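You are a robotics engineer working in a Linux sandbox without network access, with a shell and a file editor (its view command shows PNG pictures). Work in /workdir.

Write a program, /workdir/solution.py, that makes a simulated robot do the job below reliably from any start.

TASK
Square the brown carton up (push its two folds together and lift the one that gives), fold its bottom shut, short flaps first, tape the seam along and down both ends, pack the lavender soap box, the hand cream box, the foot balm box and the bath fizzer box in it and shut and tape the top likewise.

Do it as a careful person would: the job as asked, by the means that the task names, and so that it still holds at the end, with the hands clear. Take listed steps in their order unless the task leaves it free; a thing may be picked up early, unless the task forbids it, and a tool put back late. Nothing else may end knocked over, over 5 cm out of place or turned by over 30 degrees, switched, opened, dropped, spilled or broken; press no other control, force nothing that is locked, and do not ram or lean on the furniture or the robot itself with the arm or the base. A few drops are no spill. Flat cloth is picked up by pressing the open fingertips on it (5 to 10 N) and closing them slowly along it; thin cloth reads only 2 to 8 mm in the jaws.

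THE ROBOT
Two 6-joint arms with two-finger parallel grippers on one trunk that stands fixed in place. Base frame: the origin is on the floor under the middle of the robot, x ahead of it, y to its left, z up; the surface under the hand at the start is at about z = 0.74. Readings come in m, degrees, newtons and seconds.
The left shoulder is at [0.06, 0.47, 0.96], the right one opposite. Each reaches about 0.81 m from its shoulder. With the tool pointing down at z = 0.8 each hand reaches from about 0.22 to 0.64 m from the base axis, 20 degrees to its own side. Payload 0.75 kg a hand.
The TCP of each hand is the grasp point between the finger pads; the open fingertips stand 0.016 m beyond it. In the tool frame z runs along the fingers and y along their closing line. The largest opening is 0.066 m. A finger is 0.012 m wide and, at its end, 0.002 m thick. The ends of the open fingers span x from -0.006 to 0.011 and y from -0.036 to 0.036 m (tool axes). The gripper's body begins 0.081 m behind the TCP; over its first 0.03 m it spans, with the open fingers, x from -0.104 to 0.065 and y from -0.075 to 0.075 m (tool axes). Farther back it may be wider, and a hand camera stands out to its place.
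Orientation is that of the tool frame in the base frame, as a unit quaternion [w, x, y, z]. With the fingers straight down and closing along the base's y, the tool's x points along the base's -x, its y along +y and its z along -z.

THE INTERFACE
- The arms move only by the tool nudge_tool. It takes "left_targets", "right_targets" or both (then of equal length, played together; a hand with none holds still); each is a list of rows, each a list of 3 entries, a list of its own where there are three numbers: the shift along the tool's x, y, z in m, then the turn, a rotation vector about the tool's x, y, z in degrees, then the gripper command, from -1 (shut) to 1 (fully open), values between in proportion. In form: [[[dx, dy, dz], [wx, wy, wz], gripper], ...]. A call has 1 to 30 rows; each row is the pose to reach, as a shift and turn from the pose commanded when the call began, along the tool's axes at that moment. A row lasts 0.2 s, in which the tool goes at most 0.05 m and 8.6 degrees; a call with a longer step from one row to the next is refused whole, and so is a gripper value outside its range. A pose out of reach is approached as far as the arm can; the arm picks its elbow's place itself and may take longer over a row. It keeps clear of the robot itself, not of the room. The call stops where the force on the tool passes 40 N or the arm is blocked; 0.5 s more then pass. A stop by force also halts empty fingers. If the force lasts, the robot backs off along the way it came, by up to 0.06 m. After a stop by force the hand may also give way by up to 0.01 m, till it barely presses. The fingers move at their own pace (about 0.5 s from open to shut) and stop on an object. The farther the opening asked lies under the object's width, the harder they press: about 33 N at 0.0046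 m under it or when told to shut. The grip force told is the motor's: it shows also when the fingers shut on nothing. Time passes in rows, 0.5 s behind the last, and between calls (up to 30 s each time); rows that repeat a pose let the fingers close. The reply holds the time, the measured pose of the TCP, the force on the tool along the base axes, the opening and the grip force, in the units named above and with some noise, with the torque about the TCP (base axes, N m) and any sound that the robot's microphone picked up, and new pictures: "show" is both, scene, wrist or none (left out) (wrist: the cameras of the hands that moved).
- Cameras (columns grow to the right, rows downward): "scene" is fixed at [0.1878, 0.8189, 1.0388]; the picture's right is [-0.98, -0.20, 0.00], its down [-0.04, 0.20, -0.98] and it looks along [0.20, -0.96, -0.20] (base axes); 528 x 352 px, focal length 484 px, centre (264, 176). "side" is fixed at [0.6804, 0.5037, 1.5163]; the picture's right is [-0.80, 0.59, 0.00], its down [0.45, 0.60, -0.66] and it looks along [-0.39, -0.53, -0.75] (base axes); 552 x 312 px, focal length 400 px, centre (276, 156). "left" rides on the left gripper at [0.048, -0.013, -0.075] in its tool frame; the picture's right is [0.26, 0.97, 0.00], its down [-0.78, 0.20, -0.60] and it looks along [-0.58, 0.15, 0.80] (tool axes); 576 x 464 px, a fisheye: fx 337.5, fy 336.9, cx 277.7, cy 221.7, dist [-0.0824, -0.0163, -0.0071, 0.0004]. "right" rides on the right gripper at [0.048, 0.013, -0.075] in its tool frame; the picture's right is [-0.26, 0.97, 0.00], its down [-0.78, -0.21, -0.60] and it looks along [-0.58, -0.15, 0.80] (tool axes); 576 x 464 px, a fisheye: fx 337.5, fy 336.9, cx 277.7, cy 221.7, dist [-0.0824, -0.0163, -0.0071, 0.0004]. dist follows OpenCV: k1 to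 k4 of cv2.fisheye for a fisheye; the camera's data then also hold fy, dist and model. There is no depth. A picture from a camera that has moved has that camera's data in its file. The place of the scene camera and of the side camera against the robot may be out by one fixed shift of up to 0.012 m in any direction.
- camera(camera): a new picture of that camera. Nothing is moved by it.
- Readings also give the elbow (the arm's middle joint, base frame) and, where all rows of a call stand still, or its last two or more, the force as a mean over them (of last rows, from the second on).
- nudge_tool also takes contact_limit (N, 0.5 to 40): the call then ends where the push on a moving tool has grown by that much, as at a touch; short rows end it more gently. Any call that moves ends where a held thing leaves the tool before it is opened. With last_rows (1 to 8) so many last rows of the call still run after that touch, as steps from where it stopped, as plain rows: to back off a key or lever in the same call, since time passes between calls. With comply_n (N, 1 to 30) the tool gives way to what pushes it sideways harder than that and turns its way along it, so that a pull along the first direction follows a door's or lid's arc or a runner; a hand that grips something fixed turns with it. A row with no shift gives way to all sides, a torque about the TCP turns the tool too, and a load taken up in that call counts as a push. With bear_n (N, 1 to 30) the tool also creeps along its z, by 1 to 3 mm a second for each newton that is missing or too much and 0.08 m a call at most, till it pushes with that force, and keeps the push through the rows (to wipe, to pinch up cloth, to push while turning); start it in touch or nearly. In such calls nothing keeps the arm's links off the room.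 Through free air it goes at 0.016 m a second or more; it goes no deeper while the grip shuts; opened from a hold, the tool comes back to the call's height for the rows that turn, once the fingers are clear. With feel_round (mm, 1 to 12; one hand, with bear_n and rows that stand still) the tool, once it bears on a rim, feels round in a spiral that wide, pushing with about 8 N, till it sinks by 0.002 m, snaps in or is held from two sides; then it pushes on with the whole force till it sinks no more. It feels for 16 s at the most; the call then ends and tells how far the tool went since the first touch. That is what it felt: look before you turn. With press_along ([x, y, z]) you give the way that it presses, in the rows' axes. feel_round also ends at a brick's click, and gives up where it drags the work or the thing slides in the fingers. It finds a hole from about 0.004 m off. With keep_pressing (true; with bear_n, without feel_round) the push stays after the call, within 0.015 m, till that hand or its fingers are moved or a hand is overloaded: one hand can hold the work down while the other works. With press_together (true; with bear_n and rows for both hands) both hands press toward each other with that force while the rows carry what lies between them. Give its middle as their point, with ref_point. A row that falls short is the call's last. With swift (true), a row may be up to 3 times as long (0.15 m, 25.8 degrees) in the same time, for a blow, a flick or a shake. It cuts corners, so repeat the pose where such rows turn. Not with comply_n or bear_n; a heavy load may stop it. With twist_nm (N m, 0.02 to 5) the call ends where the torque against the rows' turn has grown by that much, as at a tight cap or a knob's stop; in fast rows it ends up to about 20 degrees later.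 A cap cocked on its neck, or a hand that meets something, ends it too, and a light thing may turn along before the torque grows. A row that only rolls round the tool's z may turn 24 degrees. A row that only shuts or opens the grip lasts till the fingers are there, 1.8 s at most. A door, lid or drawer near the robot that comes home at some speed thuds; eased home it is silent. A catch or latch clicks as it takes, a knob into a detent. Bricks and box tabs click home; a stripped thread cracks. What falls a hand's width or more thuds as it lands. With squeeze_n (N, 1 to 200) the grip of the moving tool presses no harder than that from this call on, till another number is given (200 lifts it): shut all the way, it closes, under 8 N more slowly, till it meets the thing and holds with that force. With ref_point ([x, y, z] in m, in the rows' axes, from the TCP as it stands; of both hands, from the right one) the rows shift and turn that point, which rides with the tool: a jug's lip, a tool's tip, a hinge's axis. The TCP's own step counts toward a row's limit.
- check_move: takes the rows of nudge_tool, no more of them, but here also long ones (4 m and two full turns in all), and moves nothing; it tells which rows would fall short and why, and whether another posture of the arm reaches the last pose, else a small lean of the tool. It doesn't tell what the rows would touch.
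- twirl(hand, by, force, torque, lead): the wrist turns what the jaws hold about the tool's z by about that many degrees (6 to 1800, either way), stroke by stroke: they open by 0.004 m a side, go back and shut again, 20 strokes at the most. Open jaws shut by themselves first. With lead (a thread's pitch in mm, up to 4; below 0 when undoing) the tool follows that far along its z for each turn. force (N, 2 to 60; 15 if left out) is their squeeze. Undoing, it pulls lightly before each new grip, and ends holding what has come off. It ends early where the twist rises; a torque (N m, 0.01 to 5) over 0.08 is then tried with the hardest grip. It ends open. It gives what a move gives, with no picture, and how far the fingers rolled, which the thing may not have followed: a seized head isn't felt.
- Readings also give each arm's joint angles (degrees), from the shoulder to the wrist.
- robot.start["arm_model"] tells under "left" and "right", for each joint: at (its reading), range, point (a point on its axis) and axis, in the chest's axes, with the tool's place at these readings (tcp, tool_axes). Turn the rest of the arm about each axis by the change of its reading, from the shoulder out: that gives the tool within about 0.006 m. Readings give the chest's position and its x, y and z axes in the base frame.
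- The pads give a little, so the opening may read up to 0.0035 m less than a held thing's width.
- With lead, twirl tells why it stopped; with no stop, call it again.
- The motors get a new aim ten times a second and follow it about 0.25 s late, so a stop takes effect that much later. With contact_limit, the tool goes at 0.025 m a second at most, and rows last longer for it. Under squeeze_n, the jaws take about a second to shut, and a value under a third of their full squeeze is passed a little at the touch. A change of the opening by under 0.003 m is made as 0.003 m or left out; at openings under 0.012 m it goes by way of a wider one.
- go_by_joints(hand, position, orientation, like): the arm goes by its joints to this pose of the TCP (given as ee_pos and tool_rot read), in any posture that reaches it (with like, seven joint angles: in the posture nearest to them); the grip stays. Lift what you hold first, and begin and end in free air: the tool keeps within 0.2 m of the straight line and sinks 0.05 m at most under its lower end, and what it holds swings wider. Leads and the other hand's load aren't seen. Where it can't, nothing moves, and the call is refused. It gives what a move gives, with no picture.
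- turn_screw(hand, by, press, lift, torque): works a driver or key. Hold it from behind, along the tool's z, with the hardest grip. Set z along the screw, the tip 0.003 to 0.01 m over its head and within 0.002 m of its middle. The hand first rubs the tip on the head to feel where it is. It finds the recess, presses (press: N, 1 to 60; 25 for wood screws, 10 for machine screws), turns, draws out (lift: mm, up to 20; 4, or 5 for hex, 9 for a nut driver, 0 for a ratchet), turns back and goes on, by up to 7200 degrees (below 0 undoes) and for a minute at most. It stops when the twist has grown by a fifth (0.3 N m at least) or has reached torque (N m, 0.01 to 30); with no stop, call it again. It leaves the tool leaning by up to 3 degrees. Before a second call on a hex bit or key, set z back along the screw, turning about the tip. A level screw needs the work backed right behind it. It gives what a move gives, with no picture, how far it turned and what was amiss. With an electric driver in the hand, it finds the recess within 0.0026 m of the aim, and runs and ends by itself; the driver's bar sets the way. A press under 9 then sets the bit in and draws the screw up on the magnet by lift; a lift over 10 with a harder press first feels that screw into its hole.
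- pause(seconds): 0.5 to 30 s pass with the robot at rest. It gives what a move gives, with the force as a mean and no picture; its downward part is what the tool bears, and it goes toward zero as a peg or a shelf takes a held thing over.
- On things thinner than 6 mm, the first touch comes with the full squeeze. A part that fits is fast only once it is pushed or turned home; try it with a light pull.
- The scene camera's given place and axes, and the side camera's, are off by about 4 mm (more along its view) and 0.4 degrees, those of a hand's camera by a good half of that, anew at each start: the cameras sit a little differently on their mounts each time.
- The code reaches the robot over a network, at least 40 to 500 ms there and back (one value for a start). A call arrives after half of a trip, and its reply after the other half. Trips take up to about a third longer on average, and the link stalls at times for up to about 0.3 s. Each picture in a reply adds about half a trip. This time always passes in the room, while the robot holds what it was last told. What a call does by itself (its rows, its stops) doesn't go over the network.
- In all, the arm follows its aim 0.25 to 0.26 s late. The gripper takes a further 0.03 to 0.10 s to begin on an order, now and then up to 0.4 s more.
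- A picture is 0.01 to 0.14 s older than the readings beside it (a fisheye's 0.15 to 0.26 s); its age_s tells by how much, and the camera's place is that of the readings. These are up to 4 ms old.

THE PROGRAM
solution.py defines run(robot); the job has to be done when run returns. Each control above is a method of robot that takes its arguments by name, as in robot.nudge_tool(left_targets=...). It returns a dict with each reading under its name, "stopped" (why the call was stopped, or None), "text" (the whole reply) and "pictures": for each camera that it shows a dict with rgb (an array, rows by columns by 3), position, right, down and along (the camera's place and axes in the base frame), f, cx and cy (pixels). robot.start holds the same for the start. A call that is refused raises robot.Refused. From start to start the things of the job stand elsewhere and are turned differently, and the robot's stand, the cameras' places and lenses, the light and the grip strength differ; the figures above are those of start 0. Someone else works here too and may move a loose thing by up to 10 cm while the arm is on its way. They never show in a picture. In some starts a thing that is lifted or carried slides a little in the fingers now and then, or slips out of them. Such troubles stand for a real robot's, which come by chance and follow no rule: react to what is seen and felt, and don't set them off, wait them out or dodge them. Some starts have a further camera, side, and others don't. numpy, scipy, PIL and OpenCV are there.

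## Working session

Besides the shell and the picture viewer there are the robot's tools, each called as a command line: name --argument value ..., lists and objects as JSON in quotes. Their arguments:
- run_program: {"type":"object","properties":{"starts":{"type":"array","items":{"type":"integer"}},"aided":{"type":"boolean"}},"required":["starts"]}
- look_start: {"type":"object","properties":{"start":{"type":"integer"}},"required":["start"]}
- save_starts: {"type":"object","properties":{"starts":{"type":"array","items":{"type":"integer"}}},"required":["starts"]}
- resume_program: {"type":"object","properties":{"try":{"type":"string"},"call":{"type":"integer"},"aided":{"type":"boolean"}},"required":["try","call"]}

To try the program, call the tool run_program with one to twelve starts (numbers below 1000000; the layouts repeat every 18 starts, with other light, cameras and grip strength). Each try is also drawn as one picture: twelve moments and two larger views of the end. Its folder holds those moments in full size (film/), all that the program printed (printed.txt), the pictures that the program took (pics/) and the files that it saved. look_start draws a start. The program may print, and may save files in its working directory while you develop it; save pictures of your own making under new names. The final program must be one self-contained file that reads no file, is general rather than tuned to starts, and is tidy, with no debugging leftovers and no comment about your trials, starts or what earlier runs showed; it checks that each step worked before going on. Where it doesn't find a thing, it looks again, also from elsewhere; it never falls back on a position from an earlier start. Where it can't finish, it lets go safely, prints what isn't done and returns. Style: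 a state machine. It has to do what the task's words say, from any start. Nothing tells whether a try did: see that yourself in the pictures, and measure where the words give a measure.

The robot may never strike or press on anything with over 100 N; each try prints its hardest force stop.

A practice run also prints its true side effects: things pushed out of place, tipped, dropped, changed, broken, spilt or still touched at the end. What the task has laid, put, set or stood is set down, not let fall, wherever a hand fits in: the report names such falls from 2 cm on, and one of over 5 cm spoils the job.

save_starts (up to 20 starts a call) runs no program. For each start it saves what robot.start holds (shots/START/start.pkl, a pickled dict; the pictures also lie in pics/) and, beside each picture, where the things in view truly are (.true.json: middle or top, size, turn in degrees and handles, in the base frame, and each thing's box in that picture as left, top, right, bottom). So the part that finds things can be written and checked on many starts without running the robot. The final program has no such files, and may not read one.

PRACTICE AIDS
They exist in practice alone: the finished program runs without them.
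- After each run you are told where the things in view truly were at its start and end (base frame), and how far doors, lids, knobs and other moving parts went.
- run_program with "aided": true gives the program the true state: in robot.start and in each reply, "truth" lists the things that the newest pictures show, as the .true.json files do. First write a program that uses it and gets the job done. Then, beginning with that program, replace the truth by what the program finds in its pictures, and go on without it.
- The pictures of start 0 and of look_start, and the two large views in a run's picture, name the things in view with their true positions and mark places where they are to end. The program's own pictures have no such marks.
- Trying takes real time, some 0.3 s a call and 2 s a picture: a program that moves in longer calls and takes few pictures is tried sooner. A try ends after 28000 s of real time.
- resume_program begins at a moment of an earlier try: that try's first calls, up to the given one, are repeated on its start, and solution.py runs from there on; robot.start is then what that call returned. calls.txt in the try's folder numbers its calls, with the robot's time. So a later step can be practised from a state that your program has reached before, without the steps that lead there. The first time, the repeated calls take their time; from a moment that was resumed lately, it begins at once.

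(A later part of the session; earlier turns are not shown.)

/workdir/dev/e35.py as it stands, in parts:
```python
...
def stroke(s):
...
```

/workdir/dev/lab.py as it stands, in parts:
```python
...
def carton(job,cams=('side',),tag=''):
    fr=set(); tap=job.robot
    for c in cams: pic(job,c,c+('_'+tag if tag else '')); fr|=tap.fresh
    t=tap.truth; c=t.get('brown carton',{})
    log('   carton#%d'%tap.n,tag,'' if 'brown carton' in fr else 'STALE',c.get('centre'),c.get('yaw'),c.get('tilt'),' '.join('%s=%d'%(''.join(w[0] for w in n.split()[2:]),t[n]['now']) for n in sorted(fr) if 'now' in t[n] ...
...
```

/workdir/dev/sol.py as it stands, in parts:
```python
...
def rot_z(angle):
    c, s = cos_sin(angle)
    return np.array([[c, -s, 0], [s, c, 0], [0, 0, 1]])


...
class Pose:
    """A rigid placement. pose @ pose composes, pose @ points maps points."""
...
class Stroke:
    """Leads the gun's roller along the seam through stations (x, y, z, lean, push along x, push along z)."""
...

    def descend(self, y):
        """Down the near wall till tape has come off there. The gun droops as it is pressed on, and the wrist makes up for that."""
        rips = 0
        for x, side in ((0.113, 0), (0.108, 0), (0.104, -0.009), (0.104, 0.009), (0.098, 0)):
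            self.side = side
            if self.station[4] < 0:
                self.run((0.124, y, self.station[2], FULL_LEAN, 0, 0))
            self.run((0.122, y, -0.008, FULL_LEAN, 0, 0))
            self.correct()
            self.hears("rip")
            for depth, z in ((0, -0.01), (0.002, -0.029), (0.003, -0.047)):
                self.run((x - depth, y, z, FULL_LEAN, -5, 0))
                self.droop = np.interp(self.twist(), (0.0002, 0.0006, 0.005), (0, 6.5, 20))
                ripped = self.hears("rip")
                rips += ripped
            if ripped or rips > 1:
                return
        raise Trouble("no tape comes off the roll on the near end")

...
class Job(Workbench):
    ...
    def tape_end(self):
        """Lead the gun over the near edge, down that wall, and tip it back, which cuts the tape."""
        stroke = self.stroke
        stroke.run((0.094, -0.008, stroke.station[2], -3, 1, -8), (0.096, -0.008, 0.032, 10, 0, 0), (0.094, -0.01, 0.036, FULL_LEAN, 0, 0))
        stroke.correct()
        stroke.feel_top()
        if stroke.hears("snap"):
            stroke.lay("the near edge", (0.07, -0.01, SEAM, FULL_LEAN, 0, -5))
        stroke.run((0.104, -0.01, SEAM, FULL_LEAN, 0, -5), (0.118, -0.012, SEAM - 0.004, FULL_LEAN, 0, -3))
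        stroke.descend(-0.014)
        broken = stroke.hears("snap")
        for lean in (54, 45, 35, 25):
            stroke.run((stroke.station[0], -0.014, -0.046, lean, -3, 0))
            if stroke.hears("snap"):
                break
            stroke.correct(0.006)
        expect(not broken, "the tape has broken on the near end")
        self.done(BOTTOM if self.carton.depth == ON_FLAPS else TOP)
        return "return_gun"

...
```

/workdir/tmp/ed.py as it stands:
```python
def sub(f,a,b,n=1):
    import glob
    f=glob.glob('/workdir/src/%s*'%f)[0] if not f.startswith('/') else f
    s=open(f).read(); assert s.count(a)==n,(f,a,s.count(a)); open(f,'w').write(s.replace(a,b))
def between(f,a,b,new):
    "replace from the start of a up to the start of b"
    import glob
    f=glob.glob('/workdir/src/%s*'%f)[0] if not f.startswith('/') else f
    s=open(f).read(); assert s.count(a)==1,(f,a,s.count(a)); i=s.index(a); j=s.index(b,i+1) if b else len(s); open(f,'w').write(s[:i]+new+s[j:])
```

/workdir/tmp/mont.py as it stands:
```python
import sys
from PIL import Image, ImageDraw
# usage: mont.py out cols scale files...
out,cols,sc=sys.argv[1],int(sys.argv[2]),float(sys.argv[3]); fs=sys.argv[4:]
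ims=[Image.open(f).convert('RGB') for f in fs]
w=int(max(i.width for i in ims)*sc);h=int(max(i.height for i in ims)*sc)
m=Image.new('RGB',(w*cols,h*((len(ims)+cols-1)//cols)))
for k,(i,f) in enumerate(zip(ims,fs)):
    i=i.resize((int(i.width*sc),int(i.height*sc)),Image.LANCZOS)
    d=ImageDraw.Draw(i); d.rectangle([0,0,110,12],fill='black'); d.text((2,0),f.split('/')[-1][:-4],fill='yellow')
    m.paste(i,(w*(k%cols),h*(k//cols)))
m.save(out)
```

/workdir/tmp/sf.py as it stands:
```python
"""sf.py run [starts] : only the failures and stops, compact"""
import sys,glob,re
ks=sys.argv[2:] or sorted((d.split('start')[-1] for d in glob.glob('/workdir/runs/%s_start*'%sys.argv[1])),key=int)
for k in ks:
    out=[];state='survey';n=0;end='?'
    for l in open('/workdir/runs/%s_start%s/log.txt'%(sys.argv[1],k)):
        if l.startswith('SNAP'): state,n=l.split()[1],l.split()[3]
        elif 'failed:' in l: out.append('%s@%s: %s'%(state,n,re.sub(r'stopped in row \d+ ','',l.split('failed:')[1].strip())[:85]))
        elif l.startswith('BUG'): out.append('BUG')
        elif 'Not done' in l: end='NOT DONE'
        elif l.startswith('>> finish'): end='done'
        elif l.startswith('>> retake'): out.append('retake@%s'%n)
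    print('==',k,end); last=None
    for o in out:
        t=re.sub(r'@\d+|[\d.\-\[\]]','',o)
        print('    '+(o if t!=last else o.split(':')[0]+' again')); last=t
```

resume_program --try "085_start16" --call 314 --aided true

```text
start 16: the program ran to its end; ended at 786 s after 53 calls; force stops 0; side effects: care tray was pushed out of place; picture: runs/086_start16/film.png
truly, at the start (base frame, m): brown carton middle [0.377, -0.169, 0.742], turned -87.0 degrees; lavender soap box middle [0.367, 0.251, 0.759], turned -112.0 degrees; brown carton inside top [0.333, -0.171, 0.813], turned -87.0 degrees; hand cream box middle [0.443, 0.213, 0.761], turned -112.0 degrees; foot balm box middle [0.31, 0.125, 0.758], turned -112.0 degrees; bath fizzer box middle [0.385, 0.086, 0.769], turned -112.0 degrees; brown carton left bottom flap middle [0.294, -0.143, 0.748], turned to 0.0 degrees (shut 90.0, open 0.0); brown carton front bottom flap middle [0.291, -0.173, 0.742], turned to 0.0 degrees (shut 90.0, open 0.0); brown carton left wall middle [0.376, -0.139, 0.748], turned to 2.0 degrees (shut 90.0, open 0.0); grey gift tray middle [0.378, 0.173, 0.746], turned -112.0 degrees; brown carton back bottom flap middle [0.298, -0.313, 0.751], turned to 0.0 degrees (shut 90.0, open 0.0); brown carton left top flap middle [0.458, -0.135, 0.748], turned to 0.0 degrees (shut 90.0, open 0.0); brown carton back wall middle [0.384, -0.309, 0.751], turned to 178.0 degrees (shut 90.0, open 0.0); brown carton front top flap middle [0.464, -0.165, 0.742], turned to 0.0 degrees (shut 90.0, open 0.0); brown carton right bottom flap middle [0.303, -0.343, 0.744], turned to -0.0 degrees (shut 90.0, open 0.0); brown carton right wall middle [0.386, -0.339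, 0.744], turned to 2.0 degrees (shut 90.0, open 0.0)
truly, at the end (base frame, m): brown carton middle [0.384, -0.155, 0.861], turned -10.0 degrees; lavender soap box middle [0.485, 0.335, 0.759], turned -113.0 degrees; brown carton inside top [0.397, -0.084, 0.906], turned -10.0 degrees; hand cream box middle [0.56, 0.296, 0.761], turned -113.0 degrees; foot balm box middle [0.425, 0.21, 0.758], turned -113.0 degrees; bath fizzer box middle [0.5, 0.169, 0.769], turned -113.0 degrees; brown carton left bottom flap middle [0.334, -0.075, 0.905], turned to 95.2 degrees (shut 90.0, open 0.0); brown carton left wall middle [0.3, -0.067, 0.861], turned to 87.3 degrees (shut 90.0, open 0.0); brown carton front bottom flap middle [0.391, -0.12, 0.912], turned to 90.4 degrees (shut 90.0, open 0.0); brown carton left top flap middle [0.3, -0.067, 0.779], turned to 0.0 degrees (shut 90.0, open 0.0); brown carton back bottom flap middle [0.409, -0.05, 0.912], turned to 90.5 degrees (shut 90.0, open 0.0); brown carton back wall middle [0.415, -0.015, 0.861], turned to 92.7 degrees (shut 90.0, open 0.0); brown carton front top flap middle [0.385, -0.154, 0.775], turned to 1.3 degrees (shut 90.0, open 0.0); brown carton back top flap middle [0.415, -0.015, 0.775], turned to 0.1 degrees (shut 90.0, open 0.0); brown carton right wall middle [0.5, -0.102, 0.861], turned to 87.3 degrees (shut 90.0, open 0.0); brown carton right top flap middle [0.5, -0.102, 0.779], turned to -0.0 degrees (shut 90.0, open 0.0)
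truly, parts that move: brown carton left bottom flap turns from 90 (shut) to 0 (open) degrees: 0 at the start, 0 to 158.9 on the way, 95.2 at the end; brown carton front bottom flap turns from 90 (shut) to 0 (open) degrees: 0 at the start, -1.5 to 90.6 on the way, 90.4 at the end; brown carton left wall turns from 90 (shut) to 0 (open) degrees: 2 at the start, 2 to 135 on the way, 87.3 at the end; brown carton back bottom flap turns from 90 (shut) to 0 (open) degrees: 0 at the start, -8.6 to 90.6 on the way, 90.5 at the end; brown carton left top flap turns from 90 (shut) to 0 (open) degrees: 0 at the start, 0 to 0 on the way, 0 at the end; brown carton back wall turns from 90 (shut) to 0 (open) degrees: 178 at the start, 45 to 178 on the way, 92.7 at the end; brown carton front top flap turns from 90 (shut) to 0 (open) degrees: 0 at the start, 0 to 5.5 on the way, 1.3 at the end; brown carton right bottom flap turns from 90 (shut) to 0 (open) degrees: -0 at the start, -0 to 163.6 on the way, 97.7 at the end
```

```bash
cd /workdir && cut -c1-170 runs/086_start16/log.txt | head -50; ls runs/086_start16 | grep t_
```

```text
resumed tape_end 314
>> tape end
   ! 315 heard: rip
#317 [ 94 -10  36  82   0   0   0] err [ 2  3 -3] w 21.7 G24 F [-3  3 -2] TRUE [89. -0. 32.] rot [-1.3 -1.7] th 6.6
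#319 [ 94 -10  16  82   0  -5   0] err [ 3 -2  0] w 21.7 G25 F [-2  3  1] TRUE [89.  5. 13.] rot [-1.3 -0.4] th 1.1
#321 [118 -12  12  82   0  -3   0] err [ 1 -1  3] w 21.7 G25 F [-2  3 -1] TRUE [115.   2.   2.] rot [-1.2 -1.4] th 1.1
#323 [122 -14  -8  82   0   0   0] err [ 2  2 -5] w 21.7 G25 F [-2  3 -3] TRUE [118.  -5. -10.] rot [-0.8 -1.5] th 1.1
#325 [122 -14  -8  82   0   0   0] err [ 2  3 -2] w 21.7 G25 F [-1  3 -2] TRUE [119.  -4. -12.] rot [-1.3 -1.6] th 0.5
   ! 326 heard: rip
#327 [113 -14 -10  82  -5   0   0] err [2 1 2] w 22.8 G25 F [ 5 -1 -3] TRUE [116.   8. -30.] rot [-4.1 -4.9] th -3.3
   ! 328 heard: rip
#329 [111 -14 -29  82  -5   0   8] err [-3  4  3] w 23.8 G26 F [ 6 -2 -1] TRUE [117.  11. -43.] rot [-4.9 -9.3] th -3.1
#331 [110 -14 -47  82  -5   0  11] err [-4  4  2] w 24.4 G25 F [ 6  0 -3] TRUE [116.  15. -55.] rot [ -5.5 -10.6] th -3.1
#333 [110 -14 -46  54  -3   0  13] err [-5  2  5] w 24.8 G25 F [ 5 -5 -7] TRUE [118.  23. -55.] rot [ -6.9 -11.8] th -2.9
#335 [110 -14 -46  45  -3   0  13] err [-3 -1  4] w 24.9 G24 F [ 3 -2 -8] TRUE [118.  25. -55.] rot [ -7.  -12.1] th -2.6
   ! 336 heard: snap
#337 [110 -14 -46  35  -3   0  13] err [-3  1  2] w 25.3 G26 F [ 5 -3 -6] TRUE [122.  29. -55.] rot [ -8.7 -13.4] th -2.5
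   cpu 2.2
   box#340 [ 0.4   -0.085  0.861] yaw -10.7 up [ 0.004 -0.003 -1.   ] rms 1.3 bbf=90 btf=0 bw=92 fbf=90 lbf=95 ltf=0 lw=87 rtf=0 rw=87
   est centre [ 0.399 -0.092  0.861] yaw 169.8 skew 2.6 [ 91. 110.  91. 103.]
SNAP return_gun call 341 t 715.2
>> return gun
#343 [130 -14 -40  35   0   0  13] err [ 2  0 -1] w 25.0 G25 F [ 0 -1 -8] TRUE [135.  26. -46.] rot [ -4.3 -13. ] th -0.2
#345 [130 -14  40  40   0   0  13] err [ 1 -1  1] w 25.0 G25 F [-1 -2 -8] TRUE [134.  25.  30.] rot [ -4.1 -12.7] th 0.8
   cpu 3.7
   box#366 [ 0.4   -0.085  0.861] yaw -10.9 up [ 0.002 -0.002 -1.   ] rms 1.3 bbf=90 btf=0 bw=92 fbf=90 ftf=1 lbf=95 ltf=0 lw=87 rtf=0 rw=87
   est centre [ 0.399 -0.092  0.861] yaw 169.8 skew 2.6 [ 91. 110.  91. 103.]
SNAP turn_over call 367 t 786.3
t_357_far.png
t_363_near.png
```

```bash
cd /workdir && python3 tmp/mont.py tmp/m.png 2 1.2 runs/086_start16/t_357_far.png runs/086_start16/t_363_near.png
```

```text
(no output)
```

View /workdir/tmp/m.png

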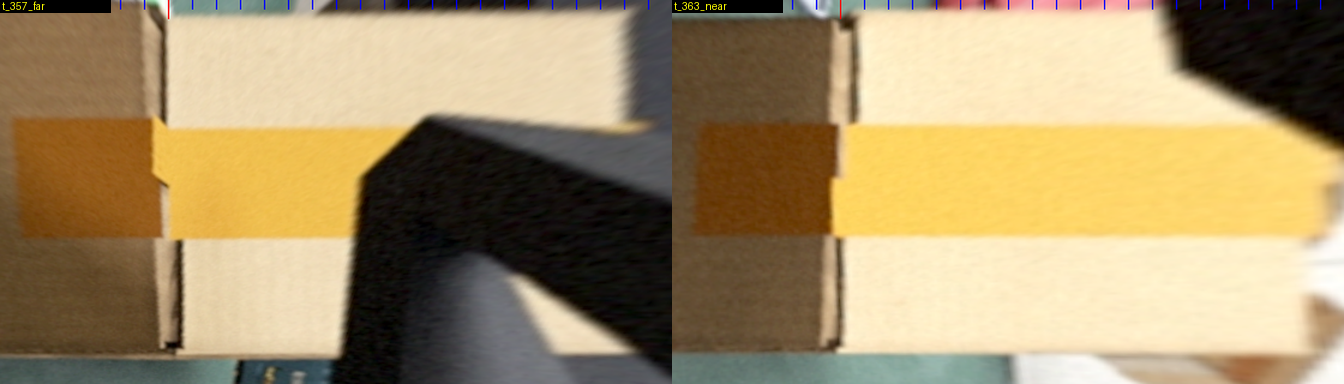

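```bash
cd /workdir
cat src/60_carton.py; python3 tmp/sf.py 083 12 14 18 24
```

```text
# ------------------------------------------------------ the squared carton
# Its frame, the rim, lies in the middle of the opening that is worked on: z points out of it, x along the length.
# Flaps 0 and 2 are the long ones, at +y and -y; 1 and 3 the short ones, at -x and +x. Their angles grow inward.

BODY, FLOOR = vec(0.1035, 0.0735, 0.101), -0.0955
ON_FLAPS, ON_BOTTOM = 0.1715, 0.1045  # from the rim to the carton's other end


class Carton:
    def __init__(self, rim, depth, angles=(0, 0, 0, 0), skew=0.0):
        self.rim, self.depth, self.angles, self.skew = rim, depth, np.array(angles, float), skew

    def at(self, rim):
        return Carton(rim, self.depth, self.angles)

    def facing(self, yaw):
        """The same carton, its frame turned half round if that is nearer to a yaw."""
        if abs(wrap(self.rim.yaw - yaw)) <= 90:
            return self
        return Carton(self.rim @ Pose(R=rot_z(180)), self.depth, np.roll(self.angles, 2))

    def stands(self):
        return self.rim.R[2, 2] > 0.5

    def skewed(self, skew):
        """The lying carton with its walls at another angle."""
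        return Carton(self.rim @ lying(self.skew).inv() @ lying(skew), self.depth, skew=skew)

    def turnings(self):
        """How the carton with its taped bottom up may stand once it has been turned over, or part of the way."""
        return [Carton(standing(self.rim, ON_BOTTOM), ON_BOTTOM)] + [Carton(flipped(self, a, 0), ON_FLAPS, [90] * 4) for a in (90, 0)]

    def mishaps(self, taped):
        """The other ways in which the carton may stand after a step that was left unfinished."""
        if taped and self.depth == ON_FLAPS:
            return self.at(flipped(self, 0 if self.stands() else -90, 0)).turnings()
        if not self.stands():
            return [self.skewed(skew) for skew in (0, 25, 50)] + [Carton(standing(self.rim, ON_FLAPS), ON_FLAPS)]
        return [Carton(self.rim, self.depth, (long, short) * 2) for long, short in ((-70, 0), (0, 0), (-60, 80), (0, 80), (45, 90), (90, 90))]

    def hinge(self, k):
        """A flap's frame in the rim's: x along its hinge, z toward its edge, y out of its outer face."""
        return Pose(R=rot_z(90 * k)) @ Pose((0, LENGTH / 2, -BOARD) if k % 2 else (0, WIDTH / 2, 0), rot_x(self.angles[k]))

    def pieces(self):
        """The long walls, the end walls and the flaps, each as a frame in the rim's and two corners."""
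        return ([(Pose(), (-LENGTH / 2, -BODY[1], -self.depth), (LENGTH / 2, BODY[1], 0)),
                 (Pose(), (-BODY[0], -WIDTH / 2, BOARD - self.depth), (BODY[0], WIDTH / 2, -BOARD))]
                + [(self.hinge(k), (-half, 0, 0), (half, BOARD, FLAP)) for k, half in enumerate((0.097, 0.067) * 2)])

    def parts(self):
        c, s = cos_sin(self.skew)
        sheared = self.rim @ Pose((0, (c - 1) * BODY[1], 0), np.array([[1, s, 0], [0, c, 0], [0, 0, 1]]))
        return [sheared @ (frame @ corners_of(low, high)) for frame, low, high in self.pieces()]

    def points(self):
        return self.rim @ np.vstack([frame @ block_points(low, high, 0.04) for frame, low, high in self.pieces()])

    def blocks(self):
        return [Block(self.rim @ frame, low, high) for frame, low, high in self.pieces()]

    def fit(self, views, skew=3.0):
        """The carton near this one that best fits the views, the share of its outline that does, and that outline's length."""
        def varied(x):
            return Carton(moved(self.rim, *x[:3]), self.depth, np.minimum(self.angles + x[4:], (91, 170) * 2), self.skew + x[3])

        spread = vec(0.015, 0.015, 6, skew, 10, 10, 10, 10)
        x, share, count = fit_outline(views, is_card, lambda x: varied(x).parts(), spread)
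        return varied(x), share - 0.08 * np.maximum(np.abs(x / spread)[3:] - 2, 0).sum(), count

    def search(self, views, skew=3.0):
        """Like fit, for a carton that may stand anywhere near by: tried where it would show all over as card."""
        middle = self.rim @ vec(0, 0, -self.depth / 2)
        points = 0.95 * (self.points() - middle)
        shifts = np.array(list(product(np.arange(-0.156, 0.16, 0.012), np.arange(-0.156, 0.16, 0.012), [0])))
        images = [cv2.blur(view.evidence(is_card), (7, 7)) for view in views]
        places = []
        for turn in range(-90, 90, 10):
            grid = middle + shifts[:, None] + points @ rot_z(turn).T
            scores = sum(view.sample(image, grid) for view, image in zip(views, images)).mean(1)
            places.append((scores.max(), Pose(middle + shifts[scores.argmax()], rot_z(turn)) @ Pose(-middle) @ self.rim))
        places.sort(key=lambda place: -place[0])
        fits = [Carton(rim, self.depth, self.angles, self.skew).fit(views, skew) for rim in [self.rim] + [rim for _, rim in places[:3]]]
        return max(fits, key=lambda fit: fit[1])

    def pinch(self, k, lean, roll, bend):
        """The tool pose, in the rim's frame, that holds a flap by its edge and bends it a little."""
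        return self.hinge(k) @ Pose(R=rot_x(bend)) @ Pose((0, BOARD / 2, FLAP - 0.011), aim(0, lean, roll))


def lying(skew):
    """The bottom's rim in the frame of the flat carton, when that has been opened to within so much of square."""
    return Pose((BODY[1] * cos_sin(skew)[1], -BODY[2] / 2, BODY[1]), rot_x(90))


def standing(place, depth):
    """The rim of a carton that stands at a place on the table."""
    return Pose((*place.p[:2], TABLE + depth), rot_z(place.yaw))


def tumbled(carton, axle, R, lift):
    """The rim of a carton that is turned about a point of its own, which stays over its place, just off the table."""
    rim = placed(axle, R, carton.rim @ axle)
    return rim.shifted(0, 0, TABLE + lift - np.vstack(carton.at(rim).parts())[:, 2].min())
== 12 NOT DONE
    tape_end@308: there is no tape on the far end and the near end
    pick_box@640: the hands were stopped: a row fell short
    look_again@657: the left hand finds no way to [0.352 0.051 1.092]
    look_again@669 again
    look_again@680 again
    look_again@691 again
== 14 NOT DONE
== 18 NOT DONE
    straighten@171: the carton does not stand as it should
    calibrate@250: the right camera cannot make out the flat carton
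    calibrate@323 again
    calibrate@395 again
    calibrate@467 again
== 24 NOT DONE
    align_flat@125: the hands were stopped: (right hand): the force on the tool passed its limit at 47 N 
    calibrate@159: the left camera cannot make out the tray
    align_flat@354: the hands were stopped: (right hand): the force on the tool passed its limit at 54 N 
    calibrate@391: the left camera cannot make out the tray
    align_flat@584: the hands were stopped: (right hand): the force on the tool passed its limit at 48 N 
    survey@605: the flat carton or the tray does not show
    calibrate@646: the left hand was stopped on its way: a row fell short
    survey@707: the left hand cannot reach [0.28 0.16 1.08]
    survey@717 again
    survey@727 again
```

```bash
cd /workdir && sed -n '1,/def fetch_gun/p' src/80_job.py
```

```text
# ----------------------------------------------------------------- the job

SQUARING_PLACE, CREASING_PLACE = on_table(0.39, -0.05, -90), on_table(0.38, -0.1, 110)
BOTTOM_PLACE, TOP_PLACE = on_table(0.395, -0.08, 167), on_table(0.385, -0.11, 158)
SQUARING, BOTTOM, TOP = "squaring the carton", "shutting and taping the bottom", "shutting and taping the top"
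TIDYING = "putting the tray back"
MOST_FAILURES, MOST_VISITS = 3, 12


class Job(Workbench):
    """The state machine. Each state is a method that returns the name of the next one, or raises Trouble."""

    def __init__(self, robot):
        super().__init__(robot)
        self.tray_home = self.gun_home = self.stroke = None
        self.to_do = [SQUARING, BOTTOM, *BOXES, TOP, TIDYING]
        self.visits, self.failures = Counter(), Counter()

    def step(self, state):
        print(state.replace("_", " "))
        self.visits[state] += 1
        try:
            following = getattr(self, state)()
        except Exception as trouble:
            print("  failed:", trouble)
            self.failures[state] += 1
            following = "draw_back"
        return "give_up" if self.failures[state] > MOST_FAILURES or self.visits[following] > MOST_VISITS else following

    def done(self, part):
        self.to_do = [other for other in self.to_do if other != part]

    def survey(self):
        """Look over the table from high up and find the flat carton and the tray roughly."""
        self.views, self.sightings = [], []
        for y, tilt in ((0.16, -20), (0.16, -38), (0.44, -20)):
            self.move(Pose((0.28, y, 1.08), aim(0, tilt)), Pose((0.28, -y - 0.04, 1.08), aim(0, tilt)), speed=0.2)
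            self.views += [self.look(hand) for hand in HANDS]
        (self.flat, flat_score), (self.tray, tray_score) = (max(map(spot, self.views), key=lambda found: found[1])
                                                            for spot in (spot_flat, spot_tray))
        expect(min(flat_score, tray_score) > 0.25, "the flat carton or the tray does not show")
        self.table = Table(self.views, [self.flat @ corners_of(*FLAT_BLOCK), self.tray @ TRAY_SHAPE])
        return "calibrate"

    def calibrate(self):
        """Learn how far the motors' readings are out: the right arm's from the flat carton, the left's from the tray."""
        expect(self.sight("right", "flat", 9) > 4, "the right camera cannot make out the flat carton")
        expect(self.sight("left", "tray", 9) > 4, "the left camera cannot make out the tray")
        self.learn()
        return "take_stock"

    def take_stock(self):
        """Find the tape gun and the boxes, and map the free part of the table."""
        self.find_gun([view for view in self.views if view.hand == "right"])
        self.table = Table(self.views, [self.flat @ corners_of(*FLAT_BLOCK), self.tray @ TRAY_SHAPE]
                           + [self.gun @ corners_of(*part) for part in GUN_PARTS])
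        self.find_boxes([view for view in self.views if view.hand == "left"][-5:], BOXES)
        self.tray_home, self.gun_home = self.tray_home or self.tray, self.gun_home or self.gun
        return "clear_tray"

    def packing_place(self):
        """The best place to pack in: well on the table, and as far from the left shoulder as that hand reaches down into it."""
        x = max(0.32, self.table.outline[:, 0, 0].min() + 0.055)
        return on_table(x, SHOULDER["left"][1] - np.sqrt(0.54 ** 2 - (x - SHOULDER["left"][0]) ** 2), 188)

    def picking_ease(self, boxes, rim):
        """How well boxes at these places can be picked up beside the carton with its long flaps spread."""
        blocks, ease = Carton(rim, ON_BOTTOM, (-75, 0, -75, 0)).blocks(), 1
        for name, place in boxes.items():
            ease = ease and min(ease, max(self.ease(plan, "carton", "tray", *BOXES, besides=blocks)
                                          for plan in picking_plans(place, BOXES[name])))
        return ease

    def clear_tray(self):
        """Slide the tray to the left, out of the carton's way."""
        def room(tray):
            boxes = {name: tray @ self.tray.inv() @ place for name, place in self.boxes.items()}
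            value = min(self.clearance(tray @ block_points(*TRAY_BLOCK), "tray", *BOXES) / 0.02, (self.table.depth([tray.p]) - 0.055) / 0.03,
                        (self.table.depth([place.p for place in boxes.values()]) + 0.015) / 0.02)
            return value > 0 and min(value, self.picking_ease(boxes, standing(self.packing_place(), ON_BOTTOM)))

        x, y = self.tray.p[:2]
        goals = [on_table(a, b, self.tray.yaw) for b in np.arange(0.34, y + 0.04, -0.015)
                 for a in sorted(np.arange(0.34, 0.52, 0.02), key=lambda a: abs(a - np.clip(x, 0.38, 0.44)))]
        goal = easiest(goals, room)
        if goal:
            self.forget("tray")
            self.slide_tray(goal)
            views = self.inspect("left", self.tray @ TRAY_SHAPE, 3)
            self.find_tray(views)
            self.find_boxes(views, BOXES)
        return "align_flat"

    def squaring_ease(self, flat):
        opened = Carton(flat @ lying(0), ON_FLAPS)
        room = min(self.clearance(flat @ block_points(*FLAT_BLOCK), "carton") / 0.015, 
                   self.table.depth(flat @ [(NEAR_FOLD, 0, 0), (FAR_FOLD, 0, 0)]) / 0.01 - 7)
        ease = room > 0 and min(room, self.ease(squaring_plan(flat) + straightening_plan(flat, 40), "carton"))
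        plans = pinching_plans(opened, ["right"], [0], swinging_up(opened, CREASING_PLACE @ Pose(R=rot_z(180))), SWING_BEND)
        return ease and min(ease, max((self.ease(plan, "carton") for plan in plans), default=0))

    def align_flat(self):
        """Drag the flat carton to where both hands can work on its folds."""
        places = [moved(SQUARING_PLACE, x, y, yaw) for x in np.arange(-0.09, 0.12, 0.015) for y in np.arange(-0.135, 0.1, 0.015)
                  for yaw in (0, -10, 10, -20, 20)]
        goal = easiest(by_distance(places, SQUARING_PLACE), self.squaring_ease)
        expect(goal, "there is no room to square the carton")
        if self.squaring_ease(self.flat) < 0.5 * self.squaring_ease(goal):
            way = slide_way(self.flat, goal, lambda place: self.clearance(place @ block_points(*FLAT_BLOCK), "carton"))
            expect(way, "there is no way to drag the flat carton")
            axes = {hand: [aim(SIDE[hand] * heading, tilt, roll) for tilt in (25, 12, 35) for heading in (70, 40, 90) for roll in (180, 90, -90)]
                    for hand in HANDS}
            self.forget("flat")
            if self.slide([self.flat] + way, {hand: product([(x, 0, FLAT_TOP)], axes[hand]) for hand, x in zip(HANDS, (-0.03, 0.17))}, 10, "carton"):
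                self.flat = goal
            else:
                way = [Pose(place.p + (place.R - self.flat.R) @ FLAT_MIDDLE, self.flat.R) for place in [self.flat] + way[:9]]
                expect(self.slide(way, {"right": product([FLAT_MIDDLE], axes["right"])}, 10, "carton"), "the flat carton is out of reach")
                self.flat = way[-1]
        return "sight_flat"

    def sight_flat(self):
        """Let both cameras see the flat carton, which also ties the two arms' errors together."""
        self.park("left")
        found = [self.sight(hand, "flat", 3) for hand in HANDS[::-1]]
        expect(found[0], "the flat carton does not show")
        self.learn()
        return "open_flat" if found[1] and self.squaring_ease(self.flat) > 0 else "align_flat"

    def open_flat(self):
        """Push the two folds together and lift the far one, which gives."""
        flat, force = self.flat, 6 + 4 * self.visits["open_flat"]
        self.take_up(squaring_plan(flat), (SHUT, OPEN))
        self.move(backstop(flat, -0.109, 0.02), poke(flat, 0.248, 0.02), speed=0.06)
        self.settle(*HANDS)
        self.move(backstop(flat, -0.109, 0.0025, 0, 4), poke(flat, 0.248, 0.007, 0, 7), speed=0.025)
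        touches = backstop(flat, -0.09, 0.0025, 10, 4), poke(flat, 0.248, 0.007, 3, 7)
        self.move(*touches, speed=0.02)
        near, far = ((flat.inv() @ (self.arms[hand].pose @ touch.point))[0] for hand, touch in zip(HANDS, touches))
        expect(abs(far - near - 0.337) < 0.012, "the fingers are not on both folds")
        self.move(backstop(flat, near, 0.0025, max(0.7 * force, 10), 5), poke(flat, far - 0.001, 0.025, force, 1), speed=0.03, hold=1)
        self.move(backstop(flat, near, 0.0025, force / 2, 4), [lift_fold(flat, near, a, force) for a in (25, 45, 65, 90)], speed=0.04)
        self.move(backstop(flat, near, 0.0025, 0, 3), [lift_fold(flat, near, a, 2) for a in (75, 60, 45, 33)], speed=0.06)
        self.move(backstop(flat, near - 0.04, 0.05), lift_fold(flat, near, 33, 0).shifted(flat.R @ (0.03, 0, 0.05)), speed=0.08)
        self.carton = Carton(flat @ Pose((near - NEAR_FOLD, 0, 0)) @ lying(49), ON_FLAPS, skew=49)
        self.find_carton(skew=12)
        return "straighten"

    def straighten(self):
        """Bend the walls well past square, so that they spring back to it."""
        flat, first = self.carton.rim @ lying(self.carton.skew).inv(), min(90 - self.carton.skew, 80)
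        self.take_up(straightening_plan(flat, first), (SHUT, OPEN))
        self.move(backstop(flat, -0.112, 0.004), straddle(flat, NEAR_FOLD, first, back=0.02, up=0.005), speed=0.05)
        self.move(backstop(flat, NEAR_FOLD, 0.0025, 2, 4), speed=0.025)
        stages = [(angle, 7, 3) for angle in np.linspace(first + 5, 85, 4)] + [(94, 8, 5)]
        self.move(backstop(flat, NEAR_FOLD, 0.0025, 5, 4), [straddle(flat, NEAR_FOLD, *stage) for stage in stages], speed=0.06)
        flat = flat.shifted(0, 0, self.right.miss(straddle(flat, NEAR_FOLD, 94))[2])
        self.move(right=straddle(flat, NEAR_FOLD, 94, 7, 18), speed=0.03)
        self.move([backstop(flat, x, z) for x, z in ((-0.12, 0.02), (-0.16, 0.09), (-0.2, 0.16))], speed=0.12)
        angle = 94
        for stages in (((100, 5, 18), (112, 3, 16)),) + (((124, 1, 12), (136, 1, 12)),) * 3:
            flat = flat.shifted(self.right.miss(straddle(flat, NEAR_FOLD, angle)) * (1, 1, 0))
            self.move(right=[straddle(flat, NEAR_FOLD, max(a, angle), *forces) for a, *forces in stages], speed=0.05)
            height = (flat.inv() @ (self.right.pose @ UPPER_FINGER))[2] - 2 * BOARD
            angle = max(180 - np.degrees(np.arcsin(min(1, height / WIDTH))), 104)
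            if angle > 132:
                break
        self.wait(4)
        flat = flat.shifted(self.right.miss(straddle(flat, NEAR_FOLD, angle)) * (1, 1, 0))
        self.move(right=[straddle(flat, NEAR_FOLD, a, 0, 2) for a in (125, 112, 100, 88)] + [straddle(flat, NEAR_FOLD, 86, up=0.06)], speed=0.05)
        self.carton = Carton(on_table(*flat.p[:2], flat.yaw) @ lying(0), ON_FLAPS)
        self.find_carton(10, [self.carton.skewed(skew) for skew in (25, 50)])
        expect(abs(self.carton.skew) < 9, "the carton is not square yet")
        return "stand_up"

    def stand_up(self):
        """Swing the lying carton up by a flap, bottom upward."""
        carton = self.carton
        self.done(SQUARING)
        for yaw, y, x in product((-70, -90), (-0.1, -0.14, -0.06, -0.19), (0.38, 0.35, 0.42)):
            rims = swinging_up(carton, on_table(x, y, yaw))
            if (self.carton_room(rims[-1]) > 0.5 and all(self.clearance(carton.at(rim).points(), "carton") > 0.01 for rim in rims[2:])
                    and self.pinch(["right"], [0], rims, SWING_BEND)):
                self.find_carton()
                return "fold_short_flaps"
        raise Trouble("the lying carton is out of reach")

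    def closing_ease(self, carton):
        """For the bottom: long flaps, tape and turning over. For the top, where it cannot be moved in between: all flaps and tape."""
        plan = folding_plan(carton.rim, min(*carton.angles[::2], 50) - 5) + taping_plan(carton.rim)
        if carton.depth == ON_BOTTOM:
            return self.ease(creasing_plan(carton) + plan, "carton")
        shut = Carton(carton.rim, carton.depth, [90] * 4)
        swept = np.vstack([shut.at(flipped(shut, angle, 0.02)).points() for angle in (45, 90, 135)])
        return min(self.ease(plan + flipping_plan(shut), "carton"), self.clearance(swept, "carton") / 0.015)

    def fold_short_flaps(self):
        """Fold both short flaps in and crease them, so that they stay down."""
        if self.carton.depth == ON_FLAPS:
            self.place_carton(lambda carton: self.ease(creasing_plan(carton), "carton"), CREASING_PLACE)
        else:
            self.place_carton(self.closing_ease, TOP_PLACE)
        carton = self.carton
        self.take_up(creasing_plan(carton), (0.054, 0.054))
        self.work(crease, carton, (0, 0.055, 0.054, 0.015), speed=0.06)
        self.settle(*HANDS, within=0.003)
        self.work(crease, carton, *[(angle, radius, 0.054, 0, force) for angle, radius, force in (
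            (0, 0.055, 0), (20, 0.052, 2), (45, 0.048, 3), (70, 0.044, 5), (90, 0.04, 6), (110, 0.038, 6))], speed=0.05)
        for angle, opening in ((130, 0.036), (145, 0.028), (155, 0.022)):
            self.work(crease, carton, (angle, 0.036, opening, 0, 7), opening=opening, speed=0.02, hold=2, squeeze_n=15)
        self.wait(5)
        self.work(crease, carton, (130, 0.036, 0.054), (90, 0.04, 0.054), (50, 0.05, 0.054, 0.02), opening=0.054, speed=0.06, squeeze_n=200)
        self.rise(*HANDS, height=0.045)
        self.carton.angles[1::2] = 90
        return "fold_long_flaps"

    def fold_long_flaps(self):
        """Fold both long flaps over and leave the left hand holding them down."""
        self.find_carton()
        if self.carton.depth == ON_FLAPS:
            self.place_carton(self.closing_ease, BOTTOM_PLACE)
        rim, first = self.carton.rim, min(*self.carton.angles[::2], 50) - 5
        self.take_up(folding_plan(rim, first), (OPEN, SHUT))
        self.work(fold, rim, (first, 0.055, 0.015), speed=0.06)
        self.settle(*HANDS, within=0.003)
        self.work(fold, rim, *[(angle, np.interp(angle, (35, 90), (0.055, 0.043)), 0, np.interp(angle, (-60, 35, 90), (0, 4, 8)))
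                               for angle in np.linspace(first + 10, 90, 8)], speed=0.05)
        expect(all(self.arms[hand].miss(fold(rim, hand, 90, 0.043))[2] < 0.012 for hand in HANDS), "the long flaps do not go down")
        self.move([hold_seam(rim, *stage) for stage in ((0, 7, 7), (42, 7, 7), (42, 0, 15))], turn=20, hold=1)
        self.left.holds, self.left.source = "flaps", hold_seam(rim, 42, 0, 15)
        self.carton.angles[::2] = 90
        self.move(right=[fold(rim, "right", 90, 0.04, 0.01), fold(rim, "right", 90, 0.04, 0.06).shifted(rim.R @ (0, 0.04, 0))], speed=0.06)
        return "fetch_gun"

    def fetch_gun(self):
```

```bash
cd /workdir/tmp && python3 - <<'E'
from ed import *
sub('65','''    def descend(self, y):
        """Down the near wall till tape has come off there. The gun droops as it is pressed on, and the wrist makes up for that."""
        rips = 0
''','''    def descend(self, y, skew):
        """Down the near wall till tape has come off there. The gun droops as it is pressed on, and the wrist makes up for that."""
        rips, edge = 0, vec(BODY[0], 0, 0)
        self.rim = self.rim @ Pose(edge, rot_z(-skew)) @ Pose(-edge)
''')
sub('65','''            for depth, z in ((0, -0.01), (0.002, -0.029), (0.003, -0.047)):
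                self.run((x - depth, y, z, FULL_LEAN, -5, 0))''','''            for z in (-0.01, -0.027, -0.045):
                self.run((x, y, z, FULL_LEAN, -5, 0))''')
sub('80','stroke.descend(-0.014)','stroke.descend(-0.012, self.carton.skew)')
sub('80','(stroke.station[0], -0.014, -0.046, lean, -3, 0)','(stroke.station[0] + 0.002, -0.014, -0.044, lean, -3, 0)')
E
cd ..; grep -v "^   !" runs/083_start14/log.txt | cut -c1-190 | head -60; echo; grep -n "" runs/083_start24/log.txt | cut -c1-260 | sed -n 1,40p
```

```text
>> survey
   cpu 1.7
SNAP calibrate call 16 t 21.2
>> calibrate
   cpu 9.1
   flat true [ 0.366 -0.209  0.74 ] -107.0 est-true [-1. -1.  0.] -0.3
SNAP take_stock call 92 t 220.3
>> take stock
   cpu 8.2
   flat true [ 0.366 -0.209  0.74 ] -107.0 est-true [-1. -1.  0.] -0.3
   tray true [0.477, 0.144, 0.746] 95.0 est-true [-0.  1. -6.]
    lavender soap box [0.522, 0.079, 0.759] 95.0 [-1.  2.] 0
    hand cream box [0.437, 0.078, 0.761] 95.0 [0. 4.] 0
    foot balm box [0.516, 0.217, 0.758] 95.0 [-0. -0.] 0
    bath fizzer box [0.431, 0.218, 0.769] 95.0 [1. 1.] 0
SNAP clear_tray call 94 t 230.7
>> clear tray
   cpu 3.6
   flat true [ 0.366 -0.209  0.74 ] -107.0 est-true [-1. -1.  0.] -0.3
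   tray true [0.441, 0.218, 0.746] 95.0 est-true [ 0.  1. -6.]
    lavender soap box [0.486, 0.154, 0.759] 95.0 [-0.  0.] 0
    hand cream box [0.401, 0.153, 0.761] 95.0 [1. 1.] 0
    foot balm box [0.48, 0.292, 0.758] 95.0 [ 1. -1.] 0
    bath fizzer box [0.395, 0.293, 0.769] 95.0 [1. 1.] 0
SNAP align_flat call 114 t 273.6
>> align flat
   cpu 9.8
   flat true [ 0.392 -0.191  0.74 ] -107.0 est-true [-2. -1.  0.] -0.3
SNAP sight_flat call 122 t 301.1
>> sight flat
   cpu 7.6
   flat true [ 0.392 -0.191  0.74 ] -107.0 est-true [-2. -0.  0.] 0.4
SNAP align_flat call 151 t 384.2
>> align flat
   cpu 8.8
   flat true [ 0.397 -0.188  0.74 ] -107.0 est-true [-3. -1.  0.] 0.4
SNAP sight_flat call 160 t 412.0
>> sight flat
   cpu 8.9
   flat true [ 0.397 -0.188  0.74 ] -107.0 est-true [-1. -1.  0.] 0.1
SNAP align_flat call 188 t 485.6
>> align flat
   cpu 8.8
   flat true [ 0.398 -0.186  0.74 ] -107.0 est-true [-3. -2.  0.] 0.1
SNAP sight_flat call 196 t 511.8
>> sight flat
   cpu 10.8
   flat true [ 0.398 -0.186  0.74 ] -107.0 est-true [-2. -2.  0.] 0.2
SNAP align_flat call 225 t 598.1
>> align flat
   cpu 8.9
   flat true [ 0.399 -0.186  0.74 ] -107.0 est-true [-4. -2.  0.] 0.2
SNAP sight_flat call 234 t 626.3
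>> sight flat
   cpu 11.4
   flat true [ 0.399 -0.186  0.74 ] -107.0 est-true [-3. -1.  0.] 0.3
SNAP align_flat call 265 t 721.1
>> align flat
   cpu 8.6
   flat true [ 0.399 -0.185  0.74 ] -107.0 est-true [-4. -3.  0.] 0.3

1:>> survey
2:   cpu 1.7
3:SNAP calibrate call 16 t 16.9
4:>> calibrate
5:   cpu 9.1
6:   flat true [ 0.361 -0.14   0.74 ] -118.0 est-true [-4. -1.  0.] -1.5
7:SNAP take_stock call 93 t 192.6
8:>> take stock
9:   cpu 8.6
10:   flat true [ 0.361 -0.14   0.74 ] -118.0 est-true [-4. -1.  0.] -1.5
11:   tray true [0.393, 0.242, 0.746] 172.0 est-true [ 5. 11. -6.]
12:    lavender soap box [0.466, 0.273, 0.759] 172.0 [ 5. 10.] 1
13:    hand cream box [0.449, 0.189, 0.761] 172.0 [ 5. 12.] 0
14:    foot balm box [0.33, 0.296, 0.758] 172.0 [4. 9.] 1
15:    bath fizzer box [0.311, 0.213, 0.769] 172.0 [ 6. 10.] 3
16:SNAP clear_tray call 95 t 202.8
17:>> clear tray
18:   cpu 3.9
19:   flat true [ 0.361 -0.14   0.74 ] -118.0 est-true [-4. -1.  0.] -1.5
20:   tray true [0.396, 0.321, 0.746] 173.0 est-true [ 4. 11. -6.]
21:    lavender soap box [0.469, 0.352, 0.759] 173.0 [ 2. 11.] 2
22:    hand cream box [0.452, 0.269, 0.761] 173.0 [ 6. 10.] 0
23:    foot balm box [0.333, 0.374, 0.758] 173.0 [3. 9.] 1
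24:    bath fizzer box [0.314, 0.291, 0.769] 173.0 [ 5. 10.] 2
25:SNAP align_flat call 125 t 248.5
26:>> align flat
27:   ! 133 stopped in row 6 (right hand): the force on the tool passed its limit at 47 N (the readings are from after the stop); the commanded pose is now the measured one
28:   TROUBLE the hands were stopped: stopped in row 6 (right hand): the force on the tool passed its limit at 47 N (the readings are from after the stop); the commanded pose is now the measured one ['step', 'align_flat', 'slide', 'move', 'expect']
29:#133 t=270.3  l e[ 3.1 -3.6 16.9] 1.7° F[-3.3  6.3  1.2] w0.0 r e[-1.3  0.2 -2. ] 0.5° F[2.7 2.1 0.7] w0.5
30:>>   failed: the hands were stopped: stopped in row 6 (right hand): the force on the tool passed its limit at 47 N (the readings are from after the stop); the commanded pose is now the measured one
31:   cpu 0.6
32:   flat true [ 0.359 -0.119  0.74 ] -110.0 est-true [ -2. -22.   0.] -9.5
33:SNAP draw_back call 135 t 271.9
34:>> draw back
35:   cpu 0.0
36:   flat true [ 0.361 -0.119  0.74 ] -111.0 est-true [ -4. -22.   0.] -8.5
37:SNAP look_again call 141 t 281.1
38:>> look again
39:   cpu 0.0
40:   flat true [ 0.361 -0.119  0.74 ] -111.0 est-true [ -4. -22.   0.] -8.5
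```

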